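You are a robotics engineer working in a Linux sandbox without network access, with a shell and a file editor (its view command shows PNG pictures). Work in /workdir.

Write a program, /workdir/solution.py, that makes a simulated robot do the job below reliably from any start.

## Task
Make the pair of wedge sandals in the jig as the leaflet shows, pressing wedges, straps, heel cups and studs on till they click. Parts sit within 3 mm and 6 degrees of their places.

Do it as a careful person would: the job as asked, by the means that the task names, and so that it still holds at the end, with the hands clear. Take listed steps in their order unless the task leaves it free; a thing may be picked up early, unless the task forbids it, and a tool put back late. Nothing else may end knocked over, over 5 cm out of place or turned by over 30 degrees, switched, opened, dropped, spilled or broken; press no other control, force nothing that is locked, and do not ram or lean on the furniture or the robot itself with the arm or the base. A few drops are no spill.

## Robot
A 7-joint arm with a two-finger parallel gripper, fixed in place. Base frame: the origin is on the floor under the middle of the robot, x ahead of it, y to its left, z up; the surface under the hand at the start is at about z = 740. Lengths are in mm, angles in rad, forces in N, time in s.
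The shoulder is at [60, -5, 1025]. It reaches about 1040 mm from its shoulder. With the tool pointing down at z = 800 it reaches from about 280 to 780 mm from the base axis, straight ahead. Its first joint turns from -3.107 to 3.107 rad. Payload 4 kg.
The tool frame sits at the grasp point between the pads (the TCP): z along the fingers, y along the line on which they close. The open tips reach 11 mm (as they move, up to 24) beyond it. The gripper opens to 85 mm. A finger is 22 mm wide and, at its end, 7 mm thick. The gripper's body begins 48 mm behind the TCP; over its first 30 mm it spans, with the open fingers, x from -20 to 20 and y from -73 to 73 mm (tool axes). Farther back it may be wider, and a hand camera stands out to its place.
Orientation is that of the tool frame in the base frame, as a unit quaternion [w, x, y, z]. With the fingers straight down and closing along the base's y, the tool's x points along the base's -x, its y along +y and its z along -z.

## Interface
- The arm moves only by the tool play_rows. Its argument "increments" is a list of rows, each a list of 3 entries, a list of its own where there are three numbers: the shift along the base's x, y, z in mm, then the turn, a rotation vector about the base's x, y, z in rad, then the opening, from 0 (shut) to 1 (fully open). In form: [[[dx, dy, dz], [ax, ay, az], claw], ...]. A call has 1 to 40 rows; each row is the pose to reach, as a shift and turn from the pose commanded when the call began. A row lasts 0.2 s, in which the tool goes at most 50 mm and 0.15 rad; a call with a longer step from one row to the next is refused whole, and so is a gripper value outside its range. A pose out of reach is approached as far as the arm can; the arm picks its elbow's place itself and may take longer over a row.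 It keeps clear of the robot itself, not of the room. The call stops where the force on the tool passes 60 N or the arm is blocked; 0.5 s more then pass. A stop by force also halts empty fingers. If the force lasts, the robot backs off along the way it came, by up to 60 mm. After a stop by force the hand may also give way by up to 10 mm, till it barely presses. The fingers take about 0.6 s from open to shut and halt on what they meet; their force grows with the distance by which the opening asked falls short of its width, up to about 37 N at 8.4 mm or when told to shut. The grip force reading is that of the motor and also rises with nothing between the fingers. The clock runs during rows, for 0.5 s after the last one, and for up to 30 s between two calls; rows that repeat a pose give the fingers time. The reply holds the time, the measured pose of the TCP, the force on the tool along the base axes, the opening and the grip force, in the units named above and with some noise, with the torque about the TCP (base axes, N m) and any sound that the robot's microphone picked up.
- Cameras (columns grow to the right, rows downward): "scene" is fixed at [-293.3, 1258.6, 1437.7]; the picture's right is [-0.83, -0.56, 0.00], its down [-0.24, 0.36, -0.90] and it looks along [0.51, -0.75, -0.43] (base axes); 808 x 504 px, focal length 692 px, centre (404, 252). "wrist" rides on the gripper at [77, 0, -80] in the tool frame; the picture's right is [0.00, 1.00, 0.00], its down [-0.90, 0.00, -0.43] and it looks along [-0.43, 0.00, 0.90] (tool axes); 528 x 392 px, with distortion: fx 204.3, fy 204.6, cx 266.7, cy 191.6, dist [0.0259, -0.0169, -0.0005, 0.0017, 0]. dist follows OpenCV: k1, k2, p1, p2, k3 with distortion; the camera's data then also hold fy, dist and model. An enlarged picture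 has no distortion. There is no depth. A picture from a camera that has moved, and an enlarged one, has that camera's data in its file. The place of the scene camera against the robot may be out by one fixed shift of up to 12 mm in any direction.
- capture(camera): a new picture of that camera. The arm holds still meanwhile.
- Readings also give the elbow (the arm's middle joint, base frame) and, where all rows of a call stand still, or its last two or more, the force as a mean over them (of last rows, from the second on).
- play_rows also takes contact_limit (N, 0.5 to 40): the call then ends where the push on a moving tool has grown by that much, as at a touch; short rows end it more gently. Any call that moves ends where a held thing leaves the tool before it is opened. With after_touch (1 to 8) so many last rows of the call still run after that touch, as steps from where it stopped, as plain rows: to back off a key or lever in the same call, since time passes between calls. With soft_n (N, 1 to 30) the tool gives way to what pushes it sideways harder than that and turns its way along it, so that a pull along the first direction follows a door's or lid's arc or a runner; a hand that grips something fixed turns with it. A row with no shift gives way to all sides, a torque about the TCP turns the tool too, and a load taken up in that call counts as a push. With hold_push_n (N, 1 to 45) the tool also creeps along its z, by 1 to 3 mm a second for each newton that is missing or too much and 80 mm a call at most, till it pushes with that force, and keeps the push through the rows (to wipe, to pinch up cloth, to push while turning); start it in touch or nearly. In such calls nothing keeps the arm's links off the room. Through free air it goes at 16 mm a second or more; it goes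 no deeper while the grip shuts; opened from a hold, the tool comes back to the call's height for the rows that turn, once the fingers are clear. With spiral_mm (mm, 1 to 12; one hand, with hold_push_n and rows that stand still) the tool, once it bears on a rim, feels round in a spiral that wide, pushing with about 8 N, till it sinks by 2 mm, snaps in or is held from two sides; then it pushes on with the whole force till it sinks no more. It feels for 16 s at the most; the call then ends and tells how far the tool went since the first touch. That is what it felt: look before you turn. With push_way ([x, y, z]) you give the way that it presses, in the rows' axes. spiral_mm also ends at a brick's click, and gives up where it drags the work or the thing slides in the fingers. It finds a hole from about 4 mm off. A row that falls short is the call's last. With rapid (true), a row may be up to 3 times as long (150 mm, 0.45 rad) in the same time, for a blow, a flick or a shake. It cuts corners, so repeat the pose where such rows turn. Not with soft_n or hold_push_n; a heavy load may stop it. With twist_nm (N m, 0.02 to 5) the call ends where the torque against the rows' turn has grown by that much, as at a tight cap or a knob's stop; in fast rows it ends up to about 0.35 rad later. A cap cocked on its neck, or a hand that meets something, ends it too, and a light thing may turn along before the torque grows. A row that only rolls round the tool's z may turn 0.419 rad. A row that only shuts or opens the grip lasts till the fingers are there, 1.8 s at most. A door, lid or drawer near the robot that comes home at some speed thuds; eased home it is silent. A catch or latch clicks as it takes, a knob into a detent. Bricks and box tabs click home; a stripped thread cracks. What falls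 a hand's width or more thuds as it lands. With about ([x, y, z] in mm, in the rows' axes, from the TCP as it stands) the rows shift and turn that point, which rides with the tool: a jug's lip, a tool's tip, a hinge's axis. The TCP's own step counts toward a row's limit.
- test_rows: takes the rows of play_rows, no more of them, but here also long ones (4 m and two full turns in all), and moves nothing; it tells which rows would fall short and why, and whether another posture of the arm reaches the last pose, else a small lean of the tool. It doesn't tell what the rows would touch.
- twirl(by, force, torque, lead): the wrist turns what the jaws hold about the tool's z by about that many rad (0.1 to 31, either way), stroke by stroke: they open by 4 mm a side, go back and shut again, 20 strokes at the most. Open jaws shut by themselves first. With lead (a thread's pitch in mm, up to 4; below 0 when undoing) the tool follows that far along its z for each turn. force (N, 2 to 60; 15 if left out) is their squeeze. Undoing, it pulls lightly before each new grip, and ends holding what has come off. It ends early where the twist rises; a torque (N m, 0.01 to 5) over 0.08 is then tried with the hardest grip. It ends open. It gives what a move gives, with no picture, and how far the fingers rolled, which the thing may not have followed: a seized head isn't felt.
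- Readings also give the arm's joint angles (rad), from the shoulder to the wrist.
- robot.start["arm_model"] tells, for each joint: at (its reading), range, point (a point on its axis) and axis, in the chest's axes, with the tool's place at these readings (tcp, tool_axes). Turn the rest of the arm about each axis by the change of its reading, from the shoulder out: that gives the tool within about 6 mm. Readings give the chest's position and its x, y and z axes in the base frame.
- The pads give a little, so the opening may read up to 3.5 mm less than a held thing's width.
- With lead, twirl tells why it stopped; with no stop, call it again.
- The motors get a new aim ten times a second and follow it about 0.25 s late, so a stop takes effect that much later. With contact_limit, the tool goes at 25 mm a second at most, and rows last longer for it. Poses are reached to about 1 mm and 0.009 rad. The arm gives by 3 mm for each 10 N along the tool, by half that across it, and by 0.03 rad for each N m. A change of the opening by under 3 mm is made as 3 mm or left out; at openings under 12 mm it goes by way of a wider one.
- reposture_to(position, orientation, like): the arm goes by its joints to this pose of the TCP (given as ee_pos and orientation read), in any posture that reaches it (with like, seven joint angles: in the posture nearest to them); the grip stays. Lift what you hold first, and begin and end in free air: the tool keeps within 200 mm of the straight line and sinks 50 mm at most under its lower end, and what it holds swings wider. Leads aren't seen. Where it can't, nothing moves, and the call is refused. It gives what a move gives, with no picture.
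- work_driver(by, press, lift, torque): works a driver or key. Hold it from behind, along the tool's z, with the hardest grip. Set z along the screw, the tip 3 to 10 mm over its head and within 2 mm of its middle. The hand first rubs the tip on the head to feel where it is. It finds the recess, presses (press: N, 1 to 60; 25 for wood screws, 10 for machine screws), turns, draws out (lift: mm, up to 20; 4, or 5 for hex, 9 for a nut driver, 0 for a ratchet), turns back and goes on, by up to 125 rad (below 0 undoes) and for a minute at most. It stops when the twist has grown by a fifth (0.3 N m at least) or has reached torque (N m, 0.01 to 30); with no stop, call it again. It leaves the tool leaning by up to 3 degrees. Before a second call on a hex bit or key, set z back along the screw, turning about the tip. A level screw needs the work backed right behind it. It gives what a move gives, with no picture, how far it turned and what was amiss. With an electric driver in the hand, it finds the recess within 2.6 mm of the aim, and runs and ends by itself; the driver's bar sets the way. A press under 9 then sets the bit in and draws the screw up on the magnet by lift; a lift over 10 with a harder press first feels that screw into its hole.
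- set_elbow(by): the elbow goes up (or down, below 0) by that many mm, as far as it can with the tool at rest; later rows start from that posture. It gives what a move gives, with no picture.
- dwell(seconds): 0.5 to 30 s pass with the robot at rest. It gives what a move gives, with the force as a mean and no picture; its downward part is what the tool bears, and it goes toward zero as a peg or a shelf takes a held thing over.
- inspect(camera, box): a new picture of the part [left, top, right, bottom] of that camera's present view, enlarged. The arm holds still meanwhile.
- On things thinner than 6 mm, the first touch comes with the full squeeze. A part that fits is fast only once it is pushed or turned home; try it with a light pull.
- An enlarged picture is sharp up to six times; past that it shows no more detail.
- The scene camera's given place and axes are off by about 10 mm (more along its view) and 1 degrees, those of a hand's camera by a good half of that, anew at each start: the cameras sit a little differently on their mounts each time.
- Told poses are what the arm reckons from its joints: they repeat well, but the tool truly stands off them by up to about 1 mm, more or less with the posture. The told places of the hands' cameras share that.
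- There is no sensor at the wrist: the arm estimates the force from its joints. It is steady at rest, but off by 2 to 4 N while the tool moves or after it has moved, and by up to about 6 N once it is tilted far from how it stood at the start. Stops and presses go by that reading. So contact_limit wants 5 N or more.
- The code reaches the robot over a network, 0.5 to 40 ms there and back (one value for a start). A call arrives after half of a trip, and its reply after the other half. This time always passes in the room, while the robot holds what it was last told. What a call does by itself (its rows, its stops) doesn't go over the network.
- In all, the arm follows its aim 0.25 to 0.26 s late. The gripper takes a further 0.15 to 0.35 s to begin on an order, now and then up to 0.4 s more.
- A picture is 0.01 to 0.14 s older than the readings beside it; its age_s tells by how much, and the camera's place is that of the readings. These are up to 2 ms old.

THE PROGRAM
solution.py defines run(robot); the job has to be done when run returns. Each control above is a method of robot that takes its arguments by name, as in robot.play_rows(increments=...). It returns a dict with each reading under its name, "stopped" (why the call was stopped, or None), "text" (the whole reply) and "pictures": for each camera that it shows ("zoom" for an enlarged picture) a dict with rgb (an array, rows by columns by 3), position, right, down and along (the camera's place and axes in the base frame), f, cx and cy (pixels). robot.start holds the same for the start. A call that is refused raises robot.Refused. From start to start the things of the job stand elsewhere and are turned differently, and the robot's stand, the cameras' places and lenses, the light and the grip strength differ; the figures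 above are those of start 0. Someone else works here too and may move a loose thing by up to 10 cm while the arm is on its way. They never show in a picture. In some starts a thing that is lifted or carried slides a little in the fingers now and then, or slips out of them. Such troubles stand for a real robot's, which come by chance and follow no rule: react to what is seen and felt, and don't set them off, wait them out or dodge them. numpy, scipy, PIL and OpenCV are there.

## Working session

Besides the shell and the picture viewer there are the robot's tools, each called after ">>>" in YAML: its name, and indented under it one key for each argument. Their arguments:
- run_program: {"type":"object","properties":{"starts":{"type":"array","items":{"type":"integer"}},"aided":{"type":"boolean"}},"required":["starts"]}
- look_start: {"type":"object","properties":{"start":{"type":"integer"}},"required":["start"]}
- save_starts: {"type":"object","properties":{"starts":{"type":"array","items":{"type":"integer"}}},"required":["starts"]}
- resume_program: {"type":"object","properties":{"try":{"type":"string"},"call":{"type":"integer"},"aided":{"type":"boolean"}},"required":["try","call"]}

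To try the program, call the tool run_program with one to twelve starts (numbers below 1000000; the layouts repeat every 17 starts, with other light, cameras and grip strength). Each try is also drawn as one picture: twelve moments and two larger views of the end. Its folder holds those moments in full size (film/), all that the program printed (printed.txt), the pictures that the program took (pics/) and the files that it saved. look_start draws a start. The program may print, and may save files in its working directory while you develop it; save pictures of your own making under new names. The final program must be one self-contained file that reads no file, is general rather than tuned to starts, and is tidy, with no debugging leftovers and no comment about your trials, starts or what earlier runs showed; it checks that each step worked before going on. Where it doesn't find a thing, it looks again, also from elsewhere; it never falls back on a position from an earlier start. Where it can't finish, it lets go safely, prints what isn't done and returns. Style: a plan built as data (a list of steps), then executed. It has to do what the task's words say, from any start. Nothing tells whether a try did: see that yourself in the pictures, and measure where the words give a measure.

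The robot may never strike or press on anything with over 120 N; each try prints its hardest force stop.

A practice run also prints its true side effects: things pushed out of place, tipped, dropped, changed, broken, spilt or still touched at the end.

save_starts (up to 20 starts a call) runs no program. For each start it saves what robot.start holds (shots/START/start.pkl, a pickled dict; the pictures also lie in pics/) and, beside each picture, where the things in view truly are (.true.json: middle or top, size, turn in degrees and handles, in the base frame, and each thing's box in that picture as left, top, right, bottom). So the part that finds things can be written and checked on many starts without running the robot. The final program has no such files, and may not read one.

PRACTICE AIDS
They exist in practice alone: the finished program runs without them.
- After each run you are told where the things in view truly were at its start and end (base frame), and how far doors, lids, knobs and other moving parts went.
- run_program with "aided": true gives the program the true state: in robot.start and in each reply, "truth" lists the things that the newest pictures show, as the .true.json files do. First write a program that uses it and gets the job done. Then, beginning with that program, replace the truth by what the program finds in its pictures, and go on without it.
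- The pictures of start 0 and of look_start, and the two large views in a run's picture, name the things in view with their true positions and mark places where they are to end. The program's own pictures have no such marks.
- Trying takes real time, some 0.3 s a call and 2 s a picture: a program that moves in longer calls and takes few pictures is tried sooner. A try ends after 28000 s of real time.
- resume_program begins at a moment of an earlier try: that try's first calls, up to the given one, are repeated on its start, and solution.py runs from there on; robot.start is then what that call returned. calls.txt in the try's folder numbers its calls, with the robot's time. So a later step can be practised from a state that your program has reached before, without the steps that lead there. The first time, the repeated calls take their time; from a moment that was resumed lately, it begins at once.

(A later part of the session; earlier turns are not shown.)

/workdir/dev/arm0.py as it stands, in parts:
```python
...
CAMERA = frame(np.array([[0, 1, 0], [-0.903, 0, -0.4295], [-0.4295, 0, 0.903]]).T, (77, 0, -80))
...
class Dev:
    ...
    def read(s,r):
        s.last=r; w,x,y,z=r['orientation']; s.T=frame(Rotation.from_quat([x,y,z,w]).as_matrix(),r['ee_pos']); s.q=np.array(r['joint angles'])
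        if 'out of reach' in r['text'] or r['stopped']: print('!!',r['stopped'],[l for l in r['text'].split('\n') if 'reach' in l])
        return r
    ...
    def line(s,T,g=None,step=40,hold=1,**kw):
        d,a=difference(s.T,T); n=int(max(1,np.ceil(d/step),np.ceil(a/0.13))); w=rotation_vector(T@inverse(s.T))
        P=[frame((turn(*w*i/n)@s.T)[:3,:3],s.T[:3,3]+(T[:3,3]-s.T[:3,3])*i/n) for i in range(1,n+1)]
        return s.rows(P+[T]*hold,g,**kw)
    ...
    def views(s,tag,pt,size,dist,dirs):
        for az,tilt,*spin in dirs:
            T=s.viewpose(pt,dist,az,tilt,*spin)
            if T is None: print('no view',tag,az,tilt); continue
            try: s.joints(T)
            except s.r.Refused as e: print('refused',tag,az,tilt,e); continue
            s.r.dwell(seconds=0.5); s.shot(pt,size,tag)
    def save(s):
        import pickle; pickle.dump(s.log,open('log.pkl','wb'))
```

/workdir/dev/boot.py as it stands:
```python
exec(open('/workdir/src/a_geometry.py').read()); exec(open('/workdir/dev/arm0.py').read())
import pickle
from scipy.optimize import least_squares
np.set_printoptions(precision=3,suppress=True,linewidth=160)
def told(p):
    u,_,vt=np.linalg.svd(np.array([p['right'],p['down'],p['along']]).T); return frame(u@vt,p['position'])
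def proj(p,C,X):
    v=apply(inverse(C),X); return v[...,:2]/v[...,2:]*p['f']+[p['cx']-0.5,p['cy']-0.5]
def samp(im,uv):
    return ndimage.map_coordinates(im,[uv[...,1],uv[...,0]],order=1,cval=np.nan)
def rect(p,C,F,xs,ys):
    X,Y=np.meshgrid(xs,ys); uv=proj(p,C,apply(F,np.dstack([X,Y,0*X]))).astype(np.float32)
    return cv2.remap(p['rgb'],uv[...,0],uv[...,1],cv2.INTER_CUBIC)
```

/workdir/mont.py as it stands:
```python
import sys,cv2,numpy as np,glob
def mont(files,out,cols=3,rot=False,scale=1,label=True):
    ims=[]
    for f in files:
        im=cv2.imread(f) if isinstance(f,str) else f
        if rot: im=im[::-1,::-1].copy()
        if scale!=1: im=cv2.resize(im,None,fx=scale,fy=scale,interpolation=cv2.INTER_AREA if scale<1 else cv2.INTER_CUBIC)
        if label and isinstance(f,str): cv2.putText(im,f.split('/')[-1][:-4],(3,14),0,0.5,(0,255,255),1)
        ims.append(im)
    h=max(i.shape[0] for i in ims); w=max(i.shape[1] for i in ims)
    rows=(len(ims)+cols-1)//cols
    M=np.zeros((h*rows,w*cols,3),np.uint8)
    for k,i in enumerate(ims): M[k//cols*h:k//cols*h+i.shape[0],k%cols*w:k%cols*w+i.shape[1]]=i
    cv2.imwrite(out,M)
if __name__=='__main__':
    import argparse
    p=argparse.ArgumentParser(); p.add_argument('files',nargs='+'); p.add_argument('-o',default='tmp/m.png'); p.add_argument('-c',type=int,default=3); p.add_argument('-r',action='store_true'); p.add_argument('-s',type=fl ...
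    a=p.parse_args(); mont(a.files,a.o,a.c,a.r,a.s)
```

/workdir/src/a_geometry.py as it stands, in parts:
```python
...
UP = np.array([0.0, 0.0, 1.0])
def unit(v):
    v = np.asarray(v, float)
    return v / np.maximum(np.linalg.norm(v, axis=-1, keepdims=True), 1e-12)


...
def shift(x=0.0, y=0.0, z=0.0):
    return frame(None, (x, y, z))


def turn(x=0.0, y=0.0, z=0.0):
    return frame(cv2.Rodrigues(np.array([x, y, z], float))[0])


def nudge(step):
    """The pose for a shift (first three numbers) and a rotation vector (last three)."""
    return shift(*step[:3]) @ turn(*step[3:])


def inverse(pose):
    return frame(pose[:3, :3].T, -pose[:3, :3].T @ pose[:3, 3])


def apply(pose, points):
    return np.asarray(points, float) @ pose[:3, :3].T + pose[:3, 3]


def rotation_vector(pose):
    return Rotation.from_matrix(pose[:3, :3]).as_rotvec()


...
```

View /workdir/tmp/a.png

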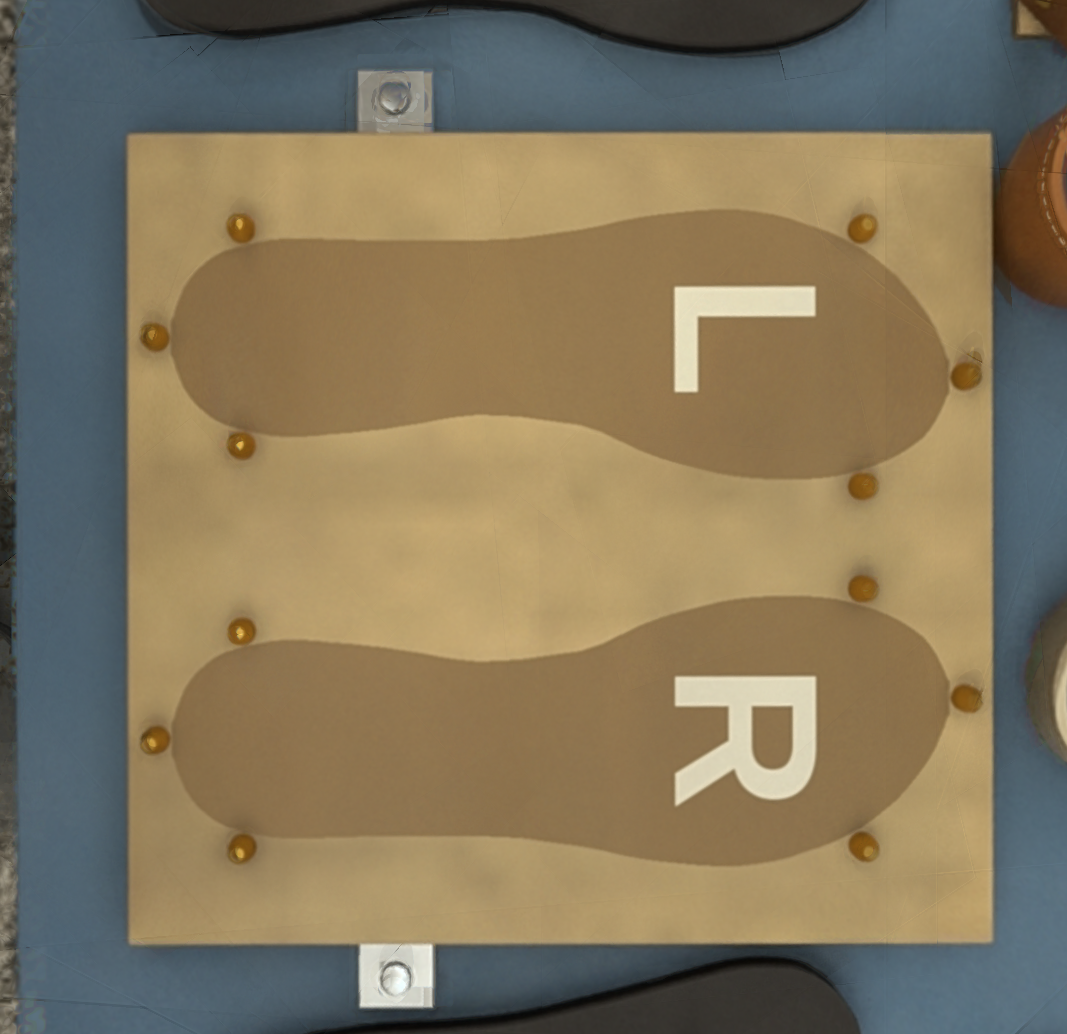

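```bash
cd /workdir; python3 - <<'E'
exec(open('/workdir/dev/boot.py').read())
for s in range(8):
    d=pickle.load(open(f'/workdir/shots/{s}/start.pkl','rb')); C=told(d['pictures']['wrist']); T=C@inverse(CAMERA); print(s,T[:3,3]-d['ee_pos'])
E
sed -i 's/s.r.dwell(seconds=0.5); s.shot/s.read(s.r.dwell(seconds=0.5)); s.shot/' dev/arm0.py
cat src/a_geometry.py dev/arm0.py > solution.py; cat >> solution.py <<'E'
def run(robot):
    a=Dev(robot); P=np.pi
    a.views('toeL',[735,395,751],115,190,[(0.5,0.3),(0.5,0.9),(-0.5,0.9),(1.5,0.9),(2.0,0.5),(-1,0.5)])
    a.views('narrow',[631,5,749],100,170,[(0,0),(0,0.8),(P,0.5),(P/2,0.8),(-P/2,0.8),(0.8,0.9),(-0.8,0.9)])
    a.views('flower',[713,-3,745],75,170,[(0,0),(0,0.9),(P/2,0.8),(-P/2,0.8)])
    a.views('small',[708,84,745],60,170,[(0,0),(0,0.9),(P/2,0.8),(-P/2,0.8)])
    a.views('stud',[691,305,746],50,160,[(0,0),(0,0.9),(P/2,0.9),(-P/2,0.9)])
    a.views('heel',[612,141,761],100,180,[(0,0),(0,0.9),(P,0.5),(P/2,0.8),(-P/2,0.8),(-2.2,0.7)])
    a.views('instep',[643,205,754],125,190,[(0,0),(0,0.9),(P,0.5),(P/2,0.8),(-P/2,0.8),(2.2,0.7)])
    a.views('toeR',[629,-414,755],115,190,[(0,0),(0,0.9),(P/2,0.8),(-P/2,0.8)])
    a.views('rackL',[610,350,745],380,330,[(0,0,0),(0,0.6),(P/2,0.6)])
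    a.views('rackR',[610,-260,745],380,330,[(0,0,0),(0,0.6),(-P/2,0.6)])
    a.views('back',[800,-250,790],600,420,[(0,0.5),(-0.8,0.7),(0,0.8)])
    a.views('back',[830,60,820],600,420,[(0,0.6),(0.8,0.8),(-0.6,0.8)])
    a.save()
E
```

```text
0 [ 0.295 -1.095  1.205]
1 [0.244 1.642 1.548]
2 [-0.654  0.194  0.85 ]
3 [ 0.881 -0.347  1.088]
4 [-1.201 -0.202  0.808]
5 [-2.632  0.158  0.069]
6 [ 1.024 -0.517  0.936]
7 [-0.044 -0.845  1.167]
```

>>> run_program:
  starts: [0]
  aided: true

```text
start 0: the program ran to its end; ended at 313 s after 150 calls; force stops 0; side effects: none; picture: runs/008_start0/film.png
truly, at the start (base frame, mm): left outsole middle [442.0, 235.0, 752.0], turned -87.0 degrees; left midsole middle [435.0, 347.0, 744.0], turned -90.0 degrees; large flower middle [543.0, 509.0, 743.0], turned 34.0 degrees; small flower middle [720.0, 226.0, 743.0], turned -126.0 degrees; right outsole middle [436.0, -130.0, 752.0], turned 104.0 degrees; right midsole middle [450.0, -259.0, 744.0], turned -90.0 degrees; large flower middle [713.0, -3.0, 743.0], turned -88.0 degrees; small flower middle [708.0, 84.0, 743.0], turned 117.0 degrees; left cork wedge middle [404.0, 539.0, 758.0], turned -3.0 degrees; left toe strap middle [735.0, 395.0, 751.0], turned 86.0 degrees; narrow strap middle [833.0, 304.0, 749.0], turned 48.0 degrees; instep strap middle [643.0, 205.0, 754.0], turned 47.0 degrees; heel cup middle [612.0, 141.0, 761.0], turned -38.0 degrees; flower stud middle [691.0, 305.0, 746.0], turned -173.0 degrees; right cork wedge middle [457.0, -438.0, 758.0], turned -151.0 degrees; right toe strap middle [629.0, -414.0, 755.0], turned 78.0 degrees
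truly, at the end (base frame, mm): left outsole middle [442.0, 235.0, 752.0], turned -87.0 degrees; left midsole middle [435.0, 347.0, 744.0], turned -90.0 degrees; large flower middle [543.0, 509.0, 743.0], turned 34.0 degrees; small flower middle [729.0, 228.0, 743.0], turned -133.0 degrees; right outsole middle [436.0, -130.0, 752.0], turned 104.0 degrees; right midsole middle [450.0, -259.0, 744.0], turned -90.0 degrees; large flower middle [755.0, 68.0, 743.0], turned -90.0 degrees; small flower middle [708.0, 84.0, 743.0], turned 117.0 degrees; left cork wedge middle [404.0, 539.0, 758.0], turned -3.0 degrees; left toe strap middle [735.0, 395.0, 751.0], turned 86.0 degrees; narrow strap middle [833.0, 304.0, 749.0], turned 48.0 degrees; instep strap middle [679.0, 245.0, 753.0], turned 81.0 degrees; heel cup middle [666.0, 186.0, 759.0], turned -154.0 degrees; flower stud middle [691.0, 305.0, 746.0], turned -173.0 degrees; right cork wedge middle [457.0, -438.0, 758.0], turned -151.0 degrees; right toe strap middle [624.0, -372.0, 755.0], turned 82.0 degrees
no view stud 0 0
no view stud -1.5707963267948966 0.9
no view toeR 1.5707963267948966 0.8
```

```bash
cd /workdir; d=$(ls -d runs/* | tail -1); cp $d/log.pkl dev/log0b.pkl; cat $d/printed.txt; python3 mont.py $(ls $d/pics/*zoom.png) -c 8 -s 0.4 -o tmp/a.png
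```

```text
no view stud 0 0
no view stud -1.5707963267948966 0.9
no view toeR 1.5707963267948966 0.8
```

View /workdir/tmp/a.png

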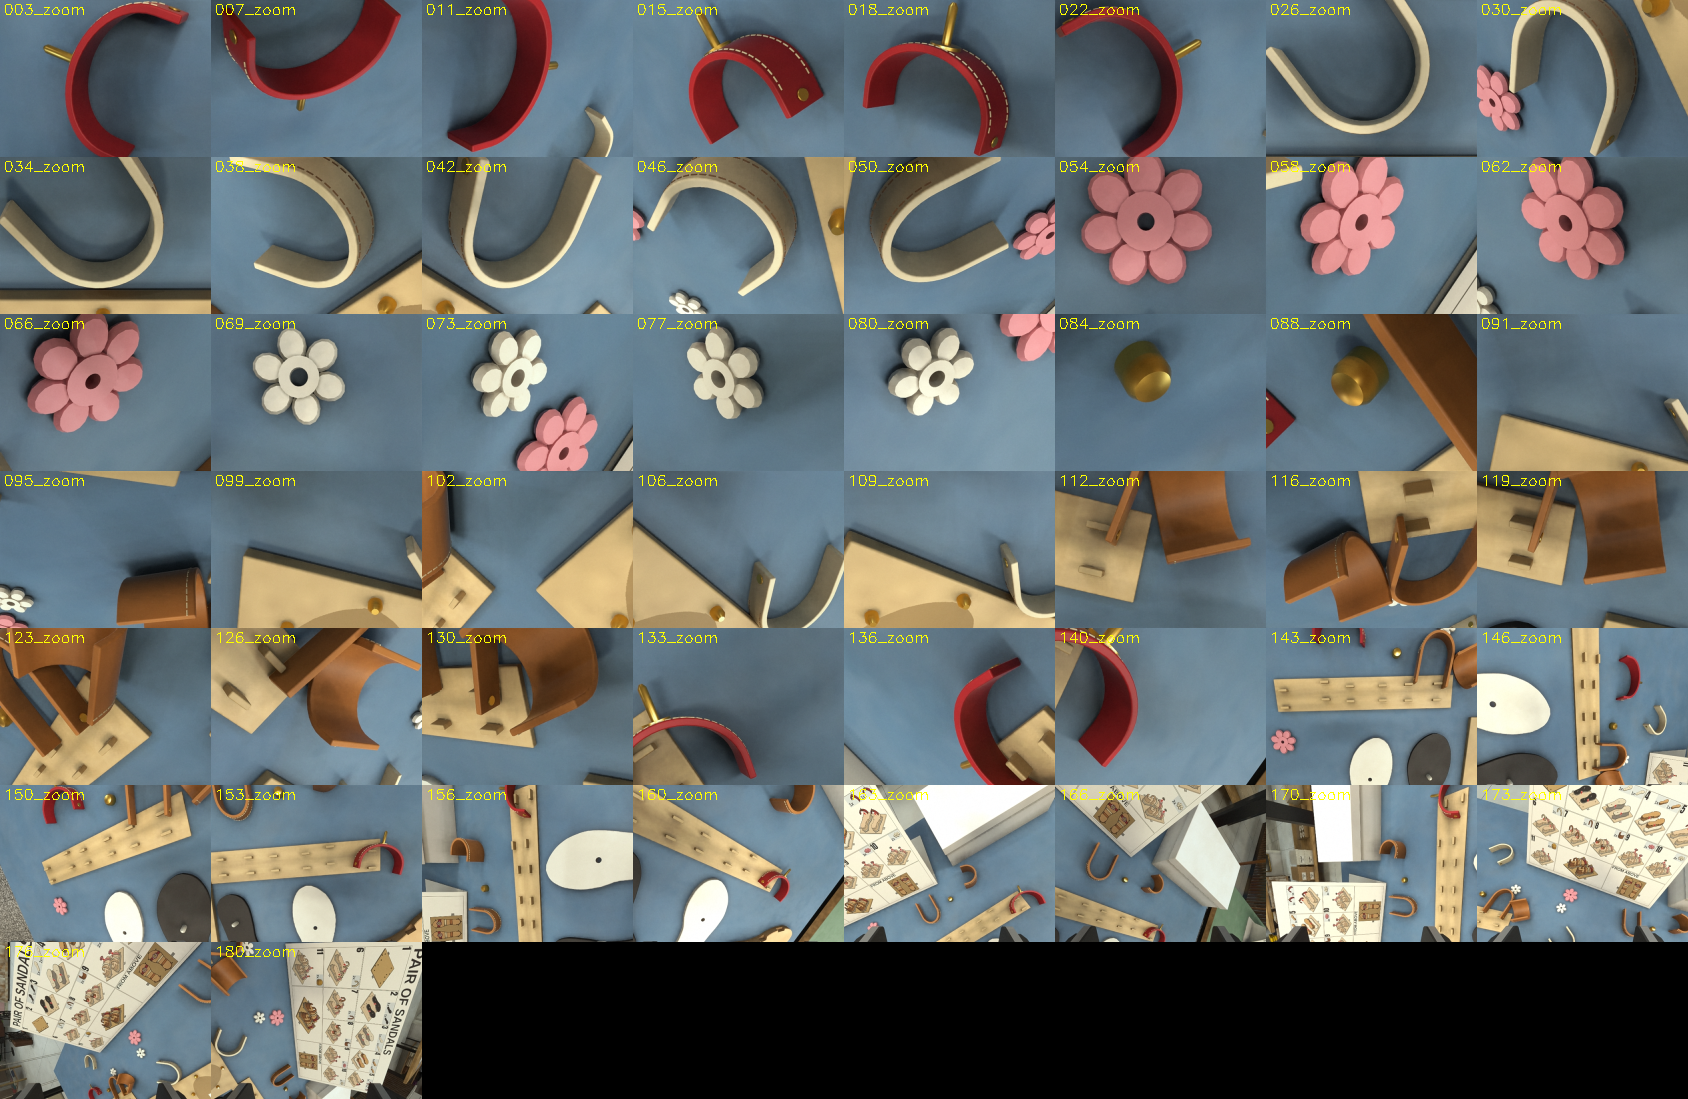

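```bash
cd /workdir
cat >> dev/boot.py <<'E'
def grid(im,xs,ys,step=10):
    im=np.ascontiguousarray(im[::-1]); r=xs[1]-xs[0]; o=im.copy()
    for x in np.arange(np.ceil(xs[0]/step)*step,xs[-1],step):
        u=int(round((x-xs[0])/r)); cv2.line(o,(u,0),(u,len(ys)),(255,255,255),1); cv2.putText(im,str(int(x)),(u+1,10),0,0.35,(255,255,0))
    for y in np.arange(np.ceil(ys[0]/step)*step,ys[-1],step):
        v=int(round((ys[-1]-y)/r)); cv2.line(o,(0,v),(len(xs),v),(255,255,255),1); cv2.putText(im,str(int(y)),(1,v-1),0,0.35,(255,255,0))
    return cv2.addWeighted(im,0.8,o,0.2,0)[...,::-1]
def load(tag):
    return [e for f in 'ab' for e in pickle.load(open(f'/workdir/dev/log0{f}.pkl','rb')) if e['tag']==tag]
CAL=nudge(np.load('/workdir/dev/cal0.npy'))
import sys; sys.path.insert(0,'/workdir'); from mont import mont
E
python3 - <<'E'
exec(open('/workdir/dev/boot.py').read())
L=pickle.load(open('/workdir/dev/log0b.pkl','rb'))
o=np.array([(told(e['pic'])@inverse(CAMERA))[:3,3]-e['tool'][:3,3] for e in L]); print(o.mean(0),o.std(0)); print(o[::6])
o=np.array([rotation_vector(told(e['pic'])@inverse(CAMERA)@inverse(e['tool'])) for e in L]); print(o.mean(0)*1e3,o.std(0)*1e3)
ims=[]
for tag,i,c,yaw,z,h in [('toeL',0,(735,395),86,763,45),('toeL',4,(735,395),86,763,45),('narrow',0,(631,5),-54,759,45),('flower',0,(713,-3),0,748,30),('small',0,(708,84),0,748,22.5)]:
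    e=load(tag)[i]; xs=np.arange(-h,h,h/260); F=shift(*c,z)@turn(z=np.radians(yaw))
    ims.append(grid(rect(e['pic'],told(e['pic'])@CAL,F,xs,xs),xs,xs,10 if h>30 else 5))
ims.append(load('stud')[0]['pic']['rgb'][...,::-1])
mont(ims,'/workdir/tmp/a.png',3)
E
```

```text
[ 0.237 -1.095  1.26 ] [0.185 0.163 0.188]
[[ 0.153 -0.72   1.129]
 [ 0.166 -1.161  1.724]
 [ 0.324 -0.947  1.583]
 [ 0.174 -1.159  1.16 ]
 [ 0.25  -1.231  1.188]
 [ 0.314 -1.363  1.32 ]
 [ 0.424 -0.907  0.999]
 [ 0.245 -1.146  1.185]
 [ 0.461 -0.892  1.14 ]]
[-0.911  1.53  -0.394] [0.867 0.929 1.028]
```

View /workdir/tmp/a.png

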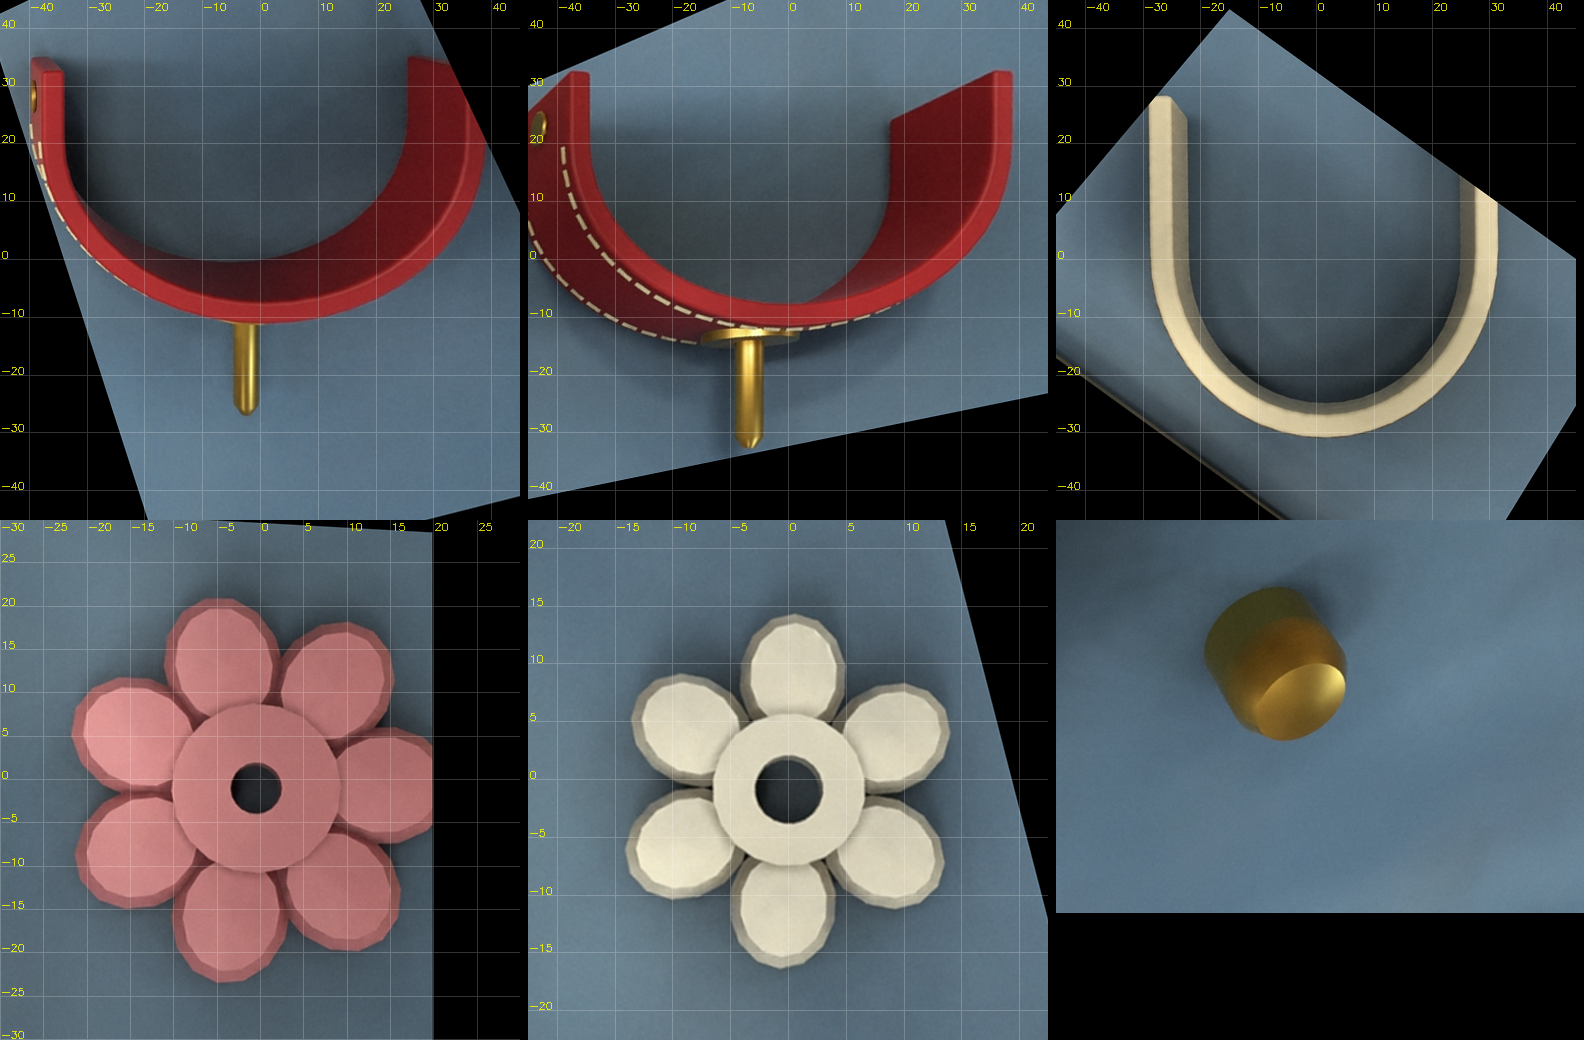

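```bash
cd /workdir; python3 - <<'E'
exec(open('/workdir/dev/boot.py').read())
L=pickle.load(open('/workdir/dev/log0b.pkl','rb'))
o=np.array([rotation_vector(told(e['pic'])@inverse(CAMERA)@inverse(e['tool'])) for e in L])
A=np.vstack([np.c_[np.eye(3),e['tool'][:3,:3]] for e in L]); x=np.linalg.lstsq(A,o.ravel())[0]; print(x*1e3,(A@x-o.ravel()).std()*1e3)
o=np.array([(told(e['pic'])@inverse(CAMERA))[:3,3]-e['tool'][:3,3] for e in L]); x=np.linalg.lstsq(A,o.ravel())[0]; print(x,(A@x-o.ravel()).std())
W=load('wedge'); OFF=shift(-0.24,1.1,-1.26); ims=[]
F=shift(404,539,740)@turn(z=np.radians(-3+90))
xs=np.arange(-122,122,0.16); ys=np.arange(-46,46,0.16)
e=W[-2]; ims.append(grid(rect(e['pic'],OFF@told(e['pic'])@CAL,F@shift(z=28)@turn(y=0.08),xs,ys),xs,ys))
# side elevation on the plane through the near side
e=W[-1]; ys=np.arange(-10,70,0.16); ims.append(grid(rect(e['pic'],OFF@told(e['pic'])@CAL,F@shift(y=28)@turn(x=np.pi/2),xs,ys),xs,ys))
mont(ims,'/workdir/tmp/a.png',1)
mont([W[i]['pic']['rgb'][...,::-1] for i in (1,2,5,6,7,9)],'/workdir/tmp/b.png',3)
E
```

```text
[-0.593  1.18  -0.801 -0.342 -1.03  -0.434] 0.7511141642044632
[ 0.318 -1.073  1.187 -0.138  0.038 -0.067] 0.16691300689363064
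```

View /workdir/tmp/a.png

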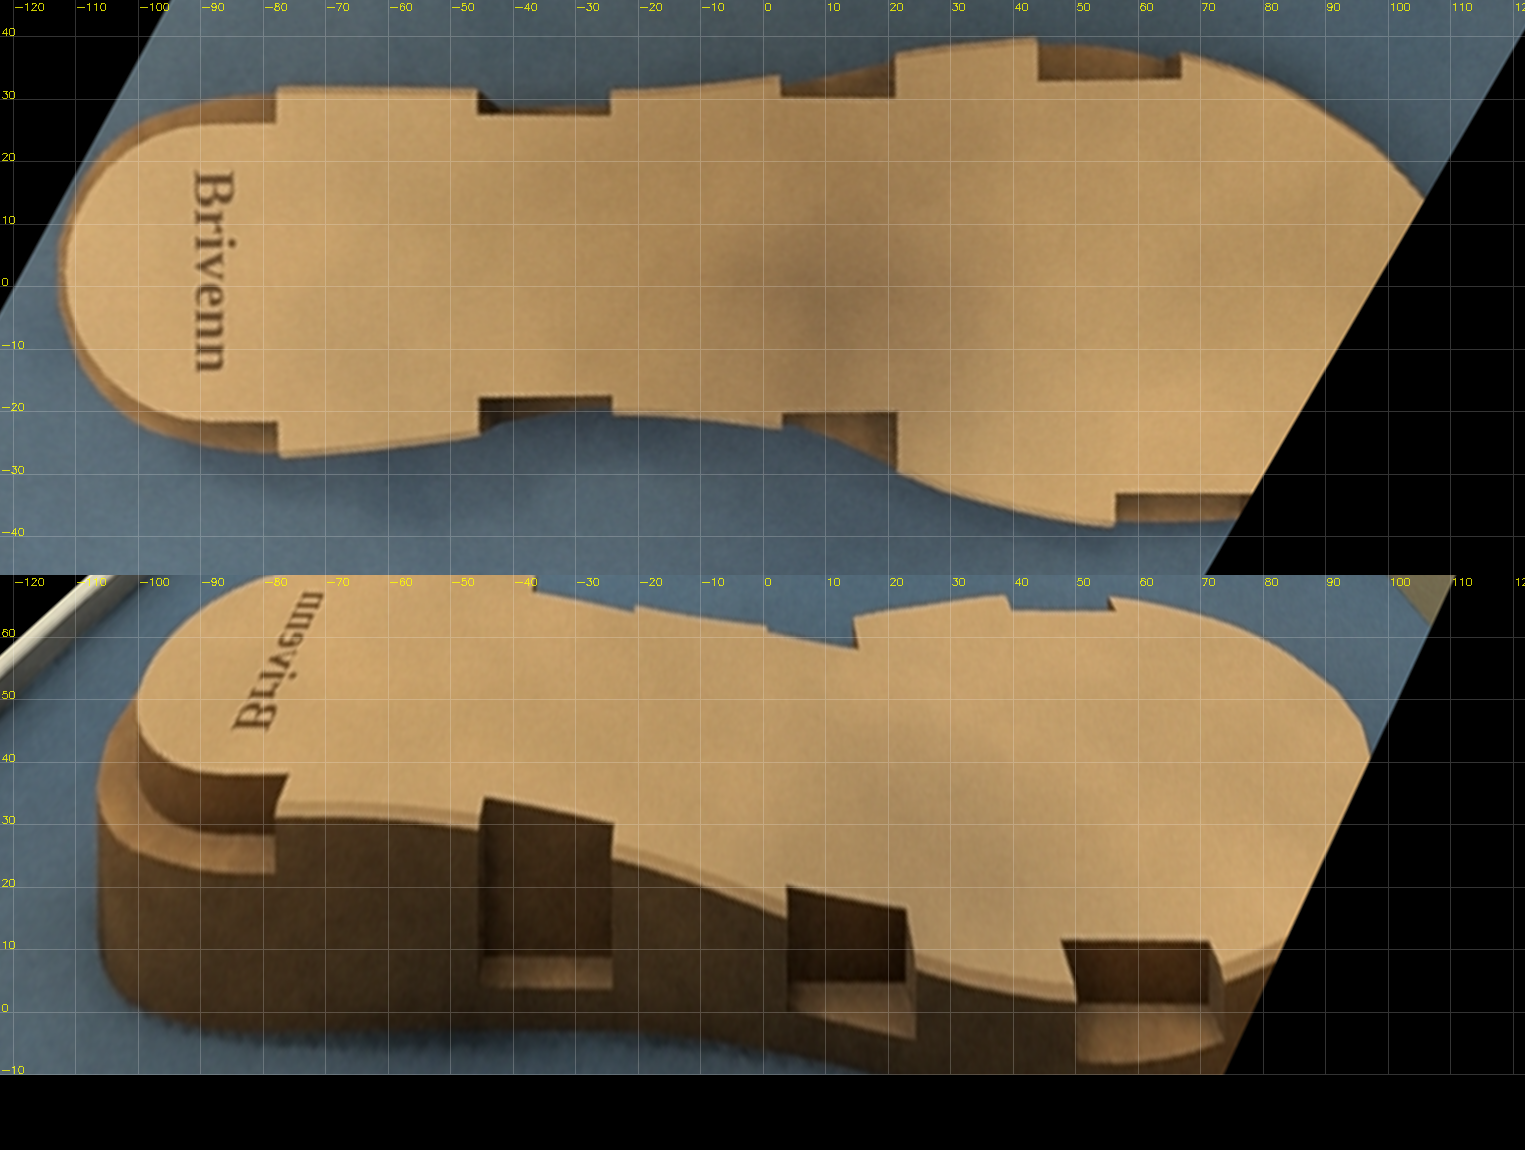

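View /workdir/tmp/b.png

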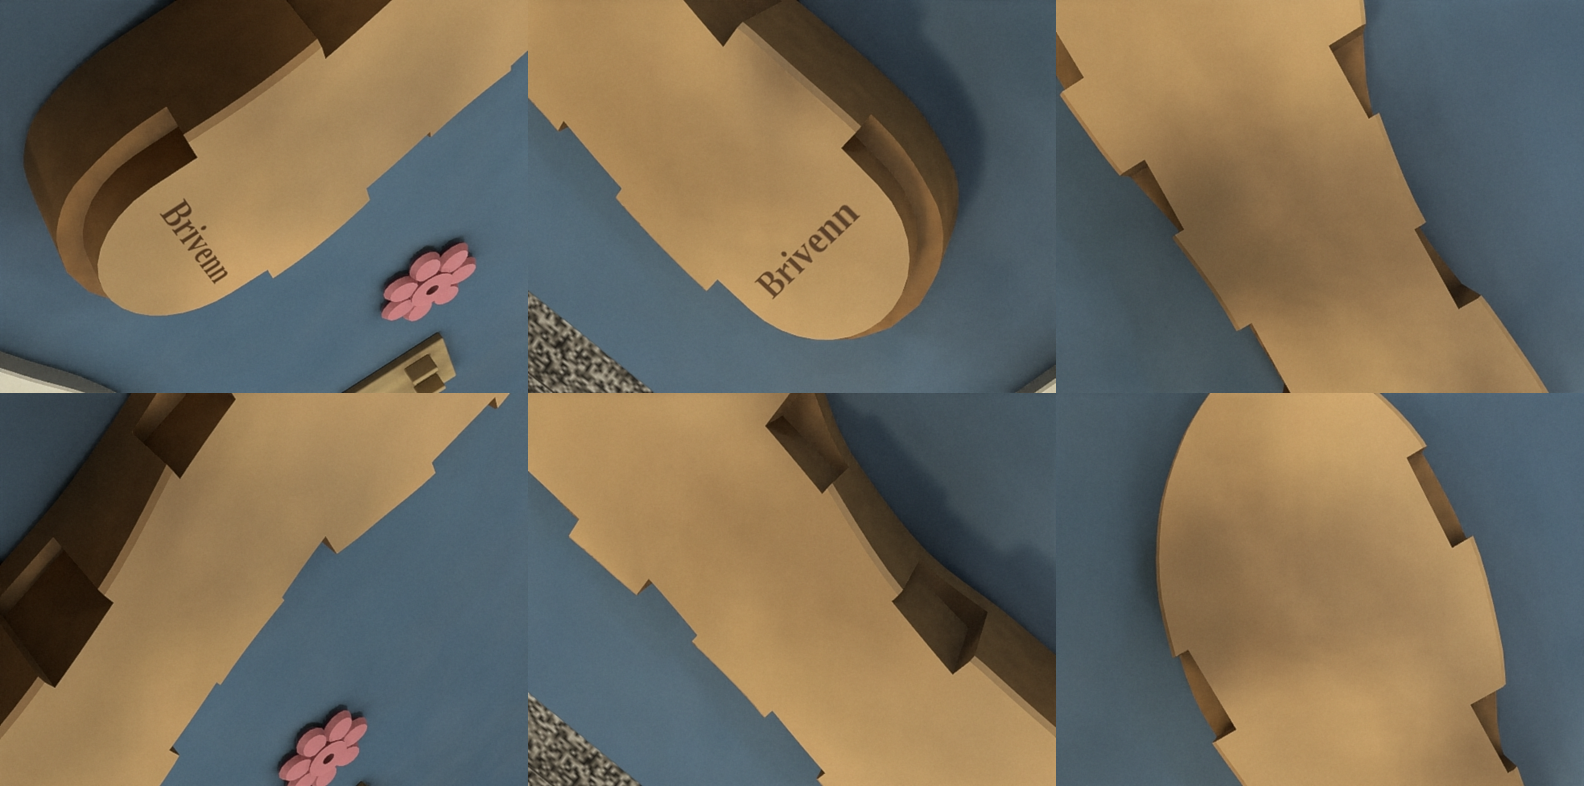

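```bash
cd /workdir; cat > src/b_mesh.py <<'E'
# -------------------------------------------------------------------------------- meshes


def area_normal(ring):
    return unit(np.cross(ring, np.roll(ring, -1, 0)).sum(0))


def cap(ring):
    """Triangles that fill a nearly flat polygon, cut off ear by ear."""
    normal, left, triangles = area_normal(ring), np.array(ring), []
    while len(left) > 2:
        corners = np.stack([np.roll(left, 1, 0), left, np.roll(left, -1, 0)], 1)
        inward = np.cross(normal, np.roll(corners, -1, 1) - corners)
        depth = inward @ left.T - (inward * corners).sum(2)[..., None]
        bulging = (inward[:, 0] * (corners[:, 2] - corners[:, 1])).sum(1) > 1e-9
        blocked = ~bulging | (depth > 1e-9).all(1).any(1)
        ear = np.argmin(np.linalg.norm(corners[:, 0] - corners[:, 2], axis=1) + 1e4 * blocked)
        triangles.append(corners[ear])
        left = np.delete(left, ear, 0)
    return np.array(triangles)


class Mesh:
    """Triangles, and edges as (start, end, normal of one face, normal of the other)."""

    def __init__(self, triangles, edges):
        self.triangles, self.edges = triangles, edges

    def __add__(self, other):
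        return Mesh(np.vstack([self.triangles, other.triangles]),
                    np.vstack([self.edges, other.edges]))

    def moved(self, pose):
        """The mesh under any affine map, mirrors and shears included."""
        triangles = apply(pose, self.triangles)
        normals = unit(self.edges[:, 2:] @ np.linalg.inv(pose[:3, :3]))
        return Mesh(triangles if np.linalg.det(pose) > 0 else triangles[:, ::-1],
                    np.concatenate([apply(pose, self.edges[:, :2]), normals], 1))

    def without_edges(self):
        return Mesh(self.triangles, self.edges[:0])


def joined(meshes):
    return sum(meshes[1:], meshes[0])


def loft(rings):
    """The solid through closed rings of equally many points."""
    rings = np.array(rings, float)
    if area_normal(rings[0]) @ (rings[1] - rings[0]).mean(0) < 0:
        rings = rings[:, ::-1]
    ahead = np.roll(rings, -1, 1)
    a, b, c, d = rings[:-1], ahead[:-1], ahead[1:], rings[1:]
    sides = unit(np.cross(c - a, d - b))
    ends = np.array([-area_normal(rings[0]), area_normal(rings[-1])])[:, None] + 0 * sides[:1]
    bands = np.concatenate([ends[:1], sides, ends[1:]])
    around = np.stack([rings, ahead, bands[:-1], bands[1:]], 2)
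    along = np.stack([a, d, np.roll(sides, 1, 1), sides], 2)
    walls = np.stack([np.stack([a, b, c], 2), np.stack([a, c, d], 2)]).reshape(-1, 3, 3)
    return Mesh(np.vstack([walls, cap(rings[0][::-1]), cap(rings[-1])]),
                np.vstack([around.reshape(-1, 4, 3), along.reshape(-1, 4, 3)]))


def level(outline, z):
    return np.c_[outline, np.zeros(len(outline)) + z]


def inset(outline, by):
    """A counter-clockwise outline with its corners drawn in."""
    along = unit(np.roll(outline, -1, 0) - outline)
    after = np.c_[-along[:, 1], along[:, 0]]
    before = np.roll(after, 1, 0)
    mitre = (before + after) / np.maximum(1 + (before * after).sum(1), 0.5)[:, None]
    return outline + mitre * np.reshape(by, (-1, 1))


def prism(outline, bottom, top, bevel=0.0):
    rings = [level(outline, bottom), level(outline, top - bevel)]
    return loft(rings + ([level(inset(outline, bevel), top)] if np.any(bevel) else []))


def circle(radius, sides=20):
    angle = np.arange(sides) * 2 * np.pi / sides
    return np.c_[np.cos(angle), np.sin(angle)] * radius


def rectangle(x0, x1, y0, y1):
    return np.array([[x0, y0], [x1, y0], [x1, y1], [x0, y1]], float)


def lathe(profile, sides=20):
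    return loft([level(circle(radius, sides), z) for radius, z in profile])


def marking(outline, z):
    """A closed line on a level face: a print, or the rim of a hole."""
    ring = level(outline, z)
    up = np.tile(UP, (len(ring), 1))
    return Mesh(np.zeros((0, 3, 3)), np.stack([ring, np.roll(ring, -1, 0), up, 0 * up], 1))


def arch(span, height, rise, width, thickness, bevel):
    """A band that stands on two legs at z = 0, spans x and is wide along y."""
    angle = np.linspace(0, np.pi, 21)
    a, b = (span - thickness) / 2, rise - thickness / 2
    path = np.c_[a * np.cos(angle), 0 * angle, height - rise + b * np.sin(angle)]
    outward = unit(np.c_[b * np.cos(angle), 0 * angle, a * np.sin(angle)])
    path = np.vstack([[a, 0, 0], path, [-a, 0, 0]])
    outward = np.vstack([outward[0], outward, outward[-1]])
    t, w = thickness / 2, width / 2
    half = np.array([[t, bevel - w], [t, w - bevel], [t - bevel, w], [bevel - t, w]])
    section = np.vstack([half, -half]) if bevel else rectangle(-t, t, -w, w)
    return loft(path[:, None] + outward[:, None] * section[:, :1] + section[:, 1:] * [0, 1, 0])


E
cat > dev/shapefit.py <<'E'
exec(open('/workdir/dev/boot.py').read()); exec(open('/workdir/src/b_mesh.py').read())
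OFF=shift(-0.3,1.07,-1.19)
def hidden(P,tri):
    det=np.linalg.det(tri); tri=tri[det<-1e-6]
    if not len(tri): return np.zeros(len(P),bool)
    inv=np.linalg.inv(tri); out=np.zeros(len(P),bool)
    for i in range(0,len(P),400):
        c=(P[i:i+400]@inv.transpose(1,0,2).reshape(3,-1)).reshape(-1,len(tri),3)
        out[i:i+400]=((c>=0).all(2)&(c.sum(2)>1.0002)).any(1)
    return out
def prep(e):
    if 'im' not in e:
        l=np.log(e['pic']['rgb'].astype(np.float32)+25); l=np.dstack([l.mean(2),(l[...,0]-l[...,1])*0.9,(l[...,2]-l[...,1])*0.9])
        e['im']=cv2.GaussianBlur(l,(0,0),0.7)
    return e['im']
def observe(e,C,mesh,rng,occ=None,step=4,crease=0.82):
    p=e['pic']; m=mesh.moved(inverse(C)); E=m.edges; mid=E[:,:2].mean(1)
    f1=(E[:,2]*mid).sum(1)<0; f2=(E[:,3]*mid).sum(1)<0; mark=abs(E[:,3]).sum(1)==0
    sil=(f1!=f2)&~mark; act=(sil|(f1&f2&((E[:,2]*E[:,3]).sum(1)<crease))|(mark&f1))&(E[:,:2,2].min(1)>20)
    idx=np.nonzero(act)[0]; uv=E[idx,:2,:2]/E[idx,:2,2:]*p['f']; ln=np.linalg.norm(uv[:,1]-uv[:,0],axis=1)
    cs=np.cumsum(ln); s=np.arange(step/2,cs[-1],step); k=np.searchsorted(cs,s); t=1-(cs[k]-s)/ln[k]; i=idx[k]
    P=E[i,0]+(E[i,1]-E[i,0])*t[:,None]; d=unit(uv[k,1]-uv[k,0]); n=np.c_[-d[:,1],d[:,0]]
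    c0=np.array([p['cx']-.5,p['cy']-.5]); u=P[:,:2]/P[:,2:]*p['f']+c0; im=prep(e)
    ok=(u>4).all(1)&(u<np.array(im.shape[1::-1])-5).all(1); i,t,P,d,n,u=[a[ok] for a in(i,t,P,d,n,u)]
    tri=m.triangles if occ is None else np.vstack([m.triangles,apply(inverse(C),occ.triangles)])
    ok=~hidden(P,tri); i,t,P,d,n,u=[a[ok] for a in(i,t,P,d,n,u)]
    if len(i)<3: return None
    R=max(2.5,rng*p['f']/np.median(P[:,2])); ss=np.arange(-np.ceil(R)-1,np.ceil(R)+1.1,0.5)
    pr=0
    for o in(-1.2,0,1.2):
        g=(u[:,None]+n[:,None]*ss[:,None]+d[:,None]*o).astype(np.float32); pr=pr+cv2.remap(im,g[...,0],g[...,1],cv2.INTER_LINEAR,borderMode=cv2.BORDER_REPLICATE)/3
    g=np.linalg.norm(pr[:,2:]-pr[:,:-2],axis=2); ss=ss[1:-1]
    pk=(g[:,1:-1]>=g[:,2:])&(g[:,1:-1]>g[:,:-2]); j=np.argmax(pk*g[:,1:-1]*np.exp(-(ss[1:-1]/R)**2),1)+1; a=np.arange(len(j))
    g0,g1,g2=g[a,j-1],g[a,j],g[a,j+1]; off=ss[j]+0.25*(g0-g2)/np.minimum(g0-2*g1+g2,-1e-6)
    w=np.clip((g1-0.015)/0.06,0,1)*pk[a,j-1]*np.where(sil[i]|mark[i],1,0.6)
    o=(u+n*off[:,None]-c0)/p['f']; pl=unit(np.c_[n,-(n*o).sum(1)])
    return dict(i=i,t=t,pl=pl,w=w,u=u,o=u+n*off[:,None],px=np.median(P[:,2])/p['f'])
def fit(build,prm,T,views,ranges=(3,2,1.2,0.8,0.5,0.4),cal=None,sig=(0.35,0.0012),freecal=False,prior=None,show=None,crease=0.82,posesig=None,fixed=()):
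    """prm dict name->value/array. build(**prm)->Mesh"""
    keys=[k for k in prm if k not in fixed]; shp=[np.shape(prm[k]) for k in keys]; x0=np.concatenate([np.ravel(prm[k]) for k in keys]+[[]]).astype(float); x=x0.copy(); ns=len(x)
    def unpack(x):
        o=dict(prm); j=0
        for k,s in zip(keys,shp): n=int(np.prod(s)); o[k]=x[j:j+n].reshape(s) if s else x[j]; j+=n
        return o
    cal=CAL.copy() if cal is None else cal; dv=np.zeros((len(views),6)); T0=T.copy(); N=ns+12+6*len(views)
    for rng in ranges:
        mesh=build(**unpack(x)); dE=np.array([(build(**unpack(x+d)).edges[:,:2]-mesh.edges[:,:2])/0.01 for d in np.eye(ns)*0.01]).reshape(ns,len(mesh.edges),2,3)
        H=np.zeros((N,N)); b=np.zeros(N); rs=[]; obs=[]
        for k,e in enumerate(views):
            C=e.get('off',OFF)@told(e['pic'])@cal@nudge(dv[k]); M=inverse(C)@T; ob=observe(e,inverse(T)@C,mesh,rng,crease=crease); obs.append(ob)
            if ob is None: continue
            t=ob['t'][:,None]; X=mesh.edges[ob['i'],0]*(1-t)+mesh.edges[ob['i'],1]*t; Pc=apply(M,X); r=(Pc*ob['pl']).sum(1); mo=ob['pl']@M[:3,:3]
            J=np.zeros((len(r),N)); J[:,:ns]=((dE[:,ob['i'],0]*(1-t)+dE[:,ob['i'],1]*t)*mo).sum(2).T
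            J[:,ns:ns+6]=np.c_[mo,np.cross(X,mo)]; Jc=-np.c_[ob['pl'],np.cross(Pc,ob['pl'])]; J[:,ns+6:ns+12]=Jc; J[:,ns+12+6*k:ns+18+6*k]=Jc
            sc=max(0.35*rng,0.6*ob['px']); w=ob['w']/(1+(r/sc)**2)**2/sc**2/4; H+=J.T@(J*w[:,None]); b-=J.T@(w*r); rs.append(r[ob['w']>.3])
        pw=np.r_[np.ones(ns)/9,1/np.array(posesig if posesig is not None else [30,30,30,1,1,1.])**2,[1/100]*3+[1/0.02**2]*3 if freecal else [1e9]*6,np.tile(np.repeat(1/np.array(sig)**2,3),len(views))]
        D=inverse(T0)@T; cur=np.r_[x-x0,D[:3,3],rotation_vector(D),np.zeros(6),dv.ravel()]
        H+=np.diag(pw); b-=pw*cur
        if prior:
            r=prior(**unpack(x)); J=np.array([(prior(**unpack(x+d))-r)/0.01 for d in np.eye(ns)*0.01]).T; H[:ns,:ns]+=J.T@J; b[:ns]-=J.T@r
        s=np.linalg.solve(H,b); x+=s[:ns]; T=T@nudge(s[ns:ns+6]); cal=cal@nudge(s[ns+6:ns+12]); dv+=s[ns+12:].reshape(-1,6)
    rs=np.concatenate(rs); print('n',len(rs),'med|r|',np.median(abs(rs)).round(3),'inl',(abs(rs)<0.25).mean().round(2),'pos',T[:3,3],'rot',np.degrees(rotation_vector(T)),'dv rms',dv.std(0)*[1,1,1,1e3,1e3,1e3])
    if freecal: print('cal',cal[:3,3],rotation_vector(cal)*1e3)
    if show is not None:
        ims=[]
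        for k in show:
            im=cv2.resize(views[k]['pic']['rgb'][...,::-1],None,fx=1.5,fy=1.5,interpolation=cv2.INTER_CUBIC); ob=obs[k]
            for u,o,w in zip(ob['u'],ob['o'],ob['w']): cv2.circle(im,tuple(((u+.5)*1.5*8-4).astype(int)),5,(0,255,0) if w>.3 and np.linalg.norm(u-o)*ob['px']<0.25 else (255,0,255),-1,cv2.LINE_AA,3)
            ims.append(im)
        mont(ims,'/workdir/tmp/a.png',2)
    return unpack(x),T,cal
def pp(d):
    for k,v in d.items(): print(k,'=',np.round(v,2).tolist())
E
cat > dev/f1.py <<'E'
exec(open('/workdir/dev/shapefit.py').read())
# initial outline from the midsole (left)
V=load('mid'); e=V[1]; T=shift(435,347,740)@turn(z=-np.pi/2); xs=np.arange(-50,50,.2); ys=np.arange(-125,125,.2)
im=rect(e['pic'],OFF@told(e['pic'])@CAL,T@shift(z=8.5),xs,ys); m=(im[...,0]>130).astype(np.uint8)
c=max(cv2.findContours(m,cv2.RETR_EXTERNAL,cv2.CHAIN_APPROX_NONE)[0],key=len)[:,0]*0.2+[xs[0],ys[0]]
if area_normal(level(c,0))[2]<0: c=c[::-1]
c=np.roll(c,-np.argmin(c[:,1]),0); c=ndimage.gaussian_filter1d(c,6,0,mode='wrap')
cs=ndimage.gaussian_filter1d(c,25,0,mode='wrap'); d=np.gradient(cs,axis=0); ds=np.linalg.norm(d,axis=1); k=abs(np.gradient(np.unwrap(np.arctan2(d[:,1],d[:,0]))))/ds
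s=np.cumsum(ds*np.sqrt(k+0.004)); O=c[np.searchsorted(s,np.arange(64)*s[-1]/64)]; Nn=inset(O,1)-O
holes=[np.argwhere(ndimage.label(ndimage.binary_fill_holes(m)&(m==0))[0]==i).mean(0)[::-1]*0.2+[xs[0],ys[0]] for i in(1,2)]; print(holes)
def mid(d,h,bev,holes,r): return joined([prism(O+Nn*d[:,None],0,h,bev)]+[marking(circle(r)+p,h) for p in holes])
p,T,_=fit(mid,dict(d=np.zeros(64),h=9.,bev=0.8,holes=np.array(holes),r=3.6),T,V,show=[0,2,3,4],posesig=[.01,.01,3,1,1,1e-4])
O1=O+Nn*p.pop('d')[:,None]; pp(p); print(O1.min(0),O1.max(0)); np.save('/workdir/dev/O1.npy',O1)
E
time python3 dev/f1.py
```

```text
[array([ -2.279, -63.318]), array([-2.446, 35.312])]
n 2856 med|r| 0.046 inl 0.96 pos [435.    347.    741.034] rot [ -0.135   0.049 -90.   ] dv rms [0.043 0.024 0.224 0.143 0.359 0.345]
h = 7.38
bev = -0.0
holes = [[-2.19, -63.27], [-2.34, 35.43]]
r = 3.74
[ -41.24  -117.839] [ 39.877 116.463]
real	0m8.780s
user	0m8.308s
sys	0m0.440s
```

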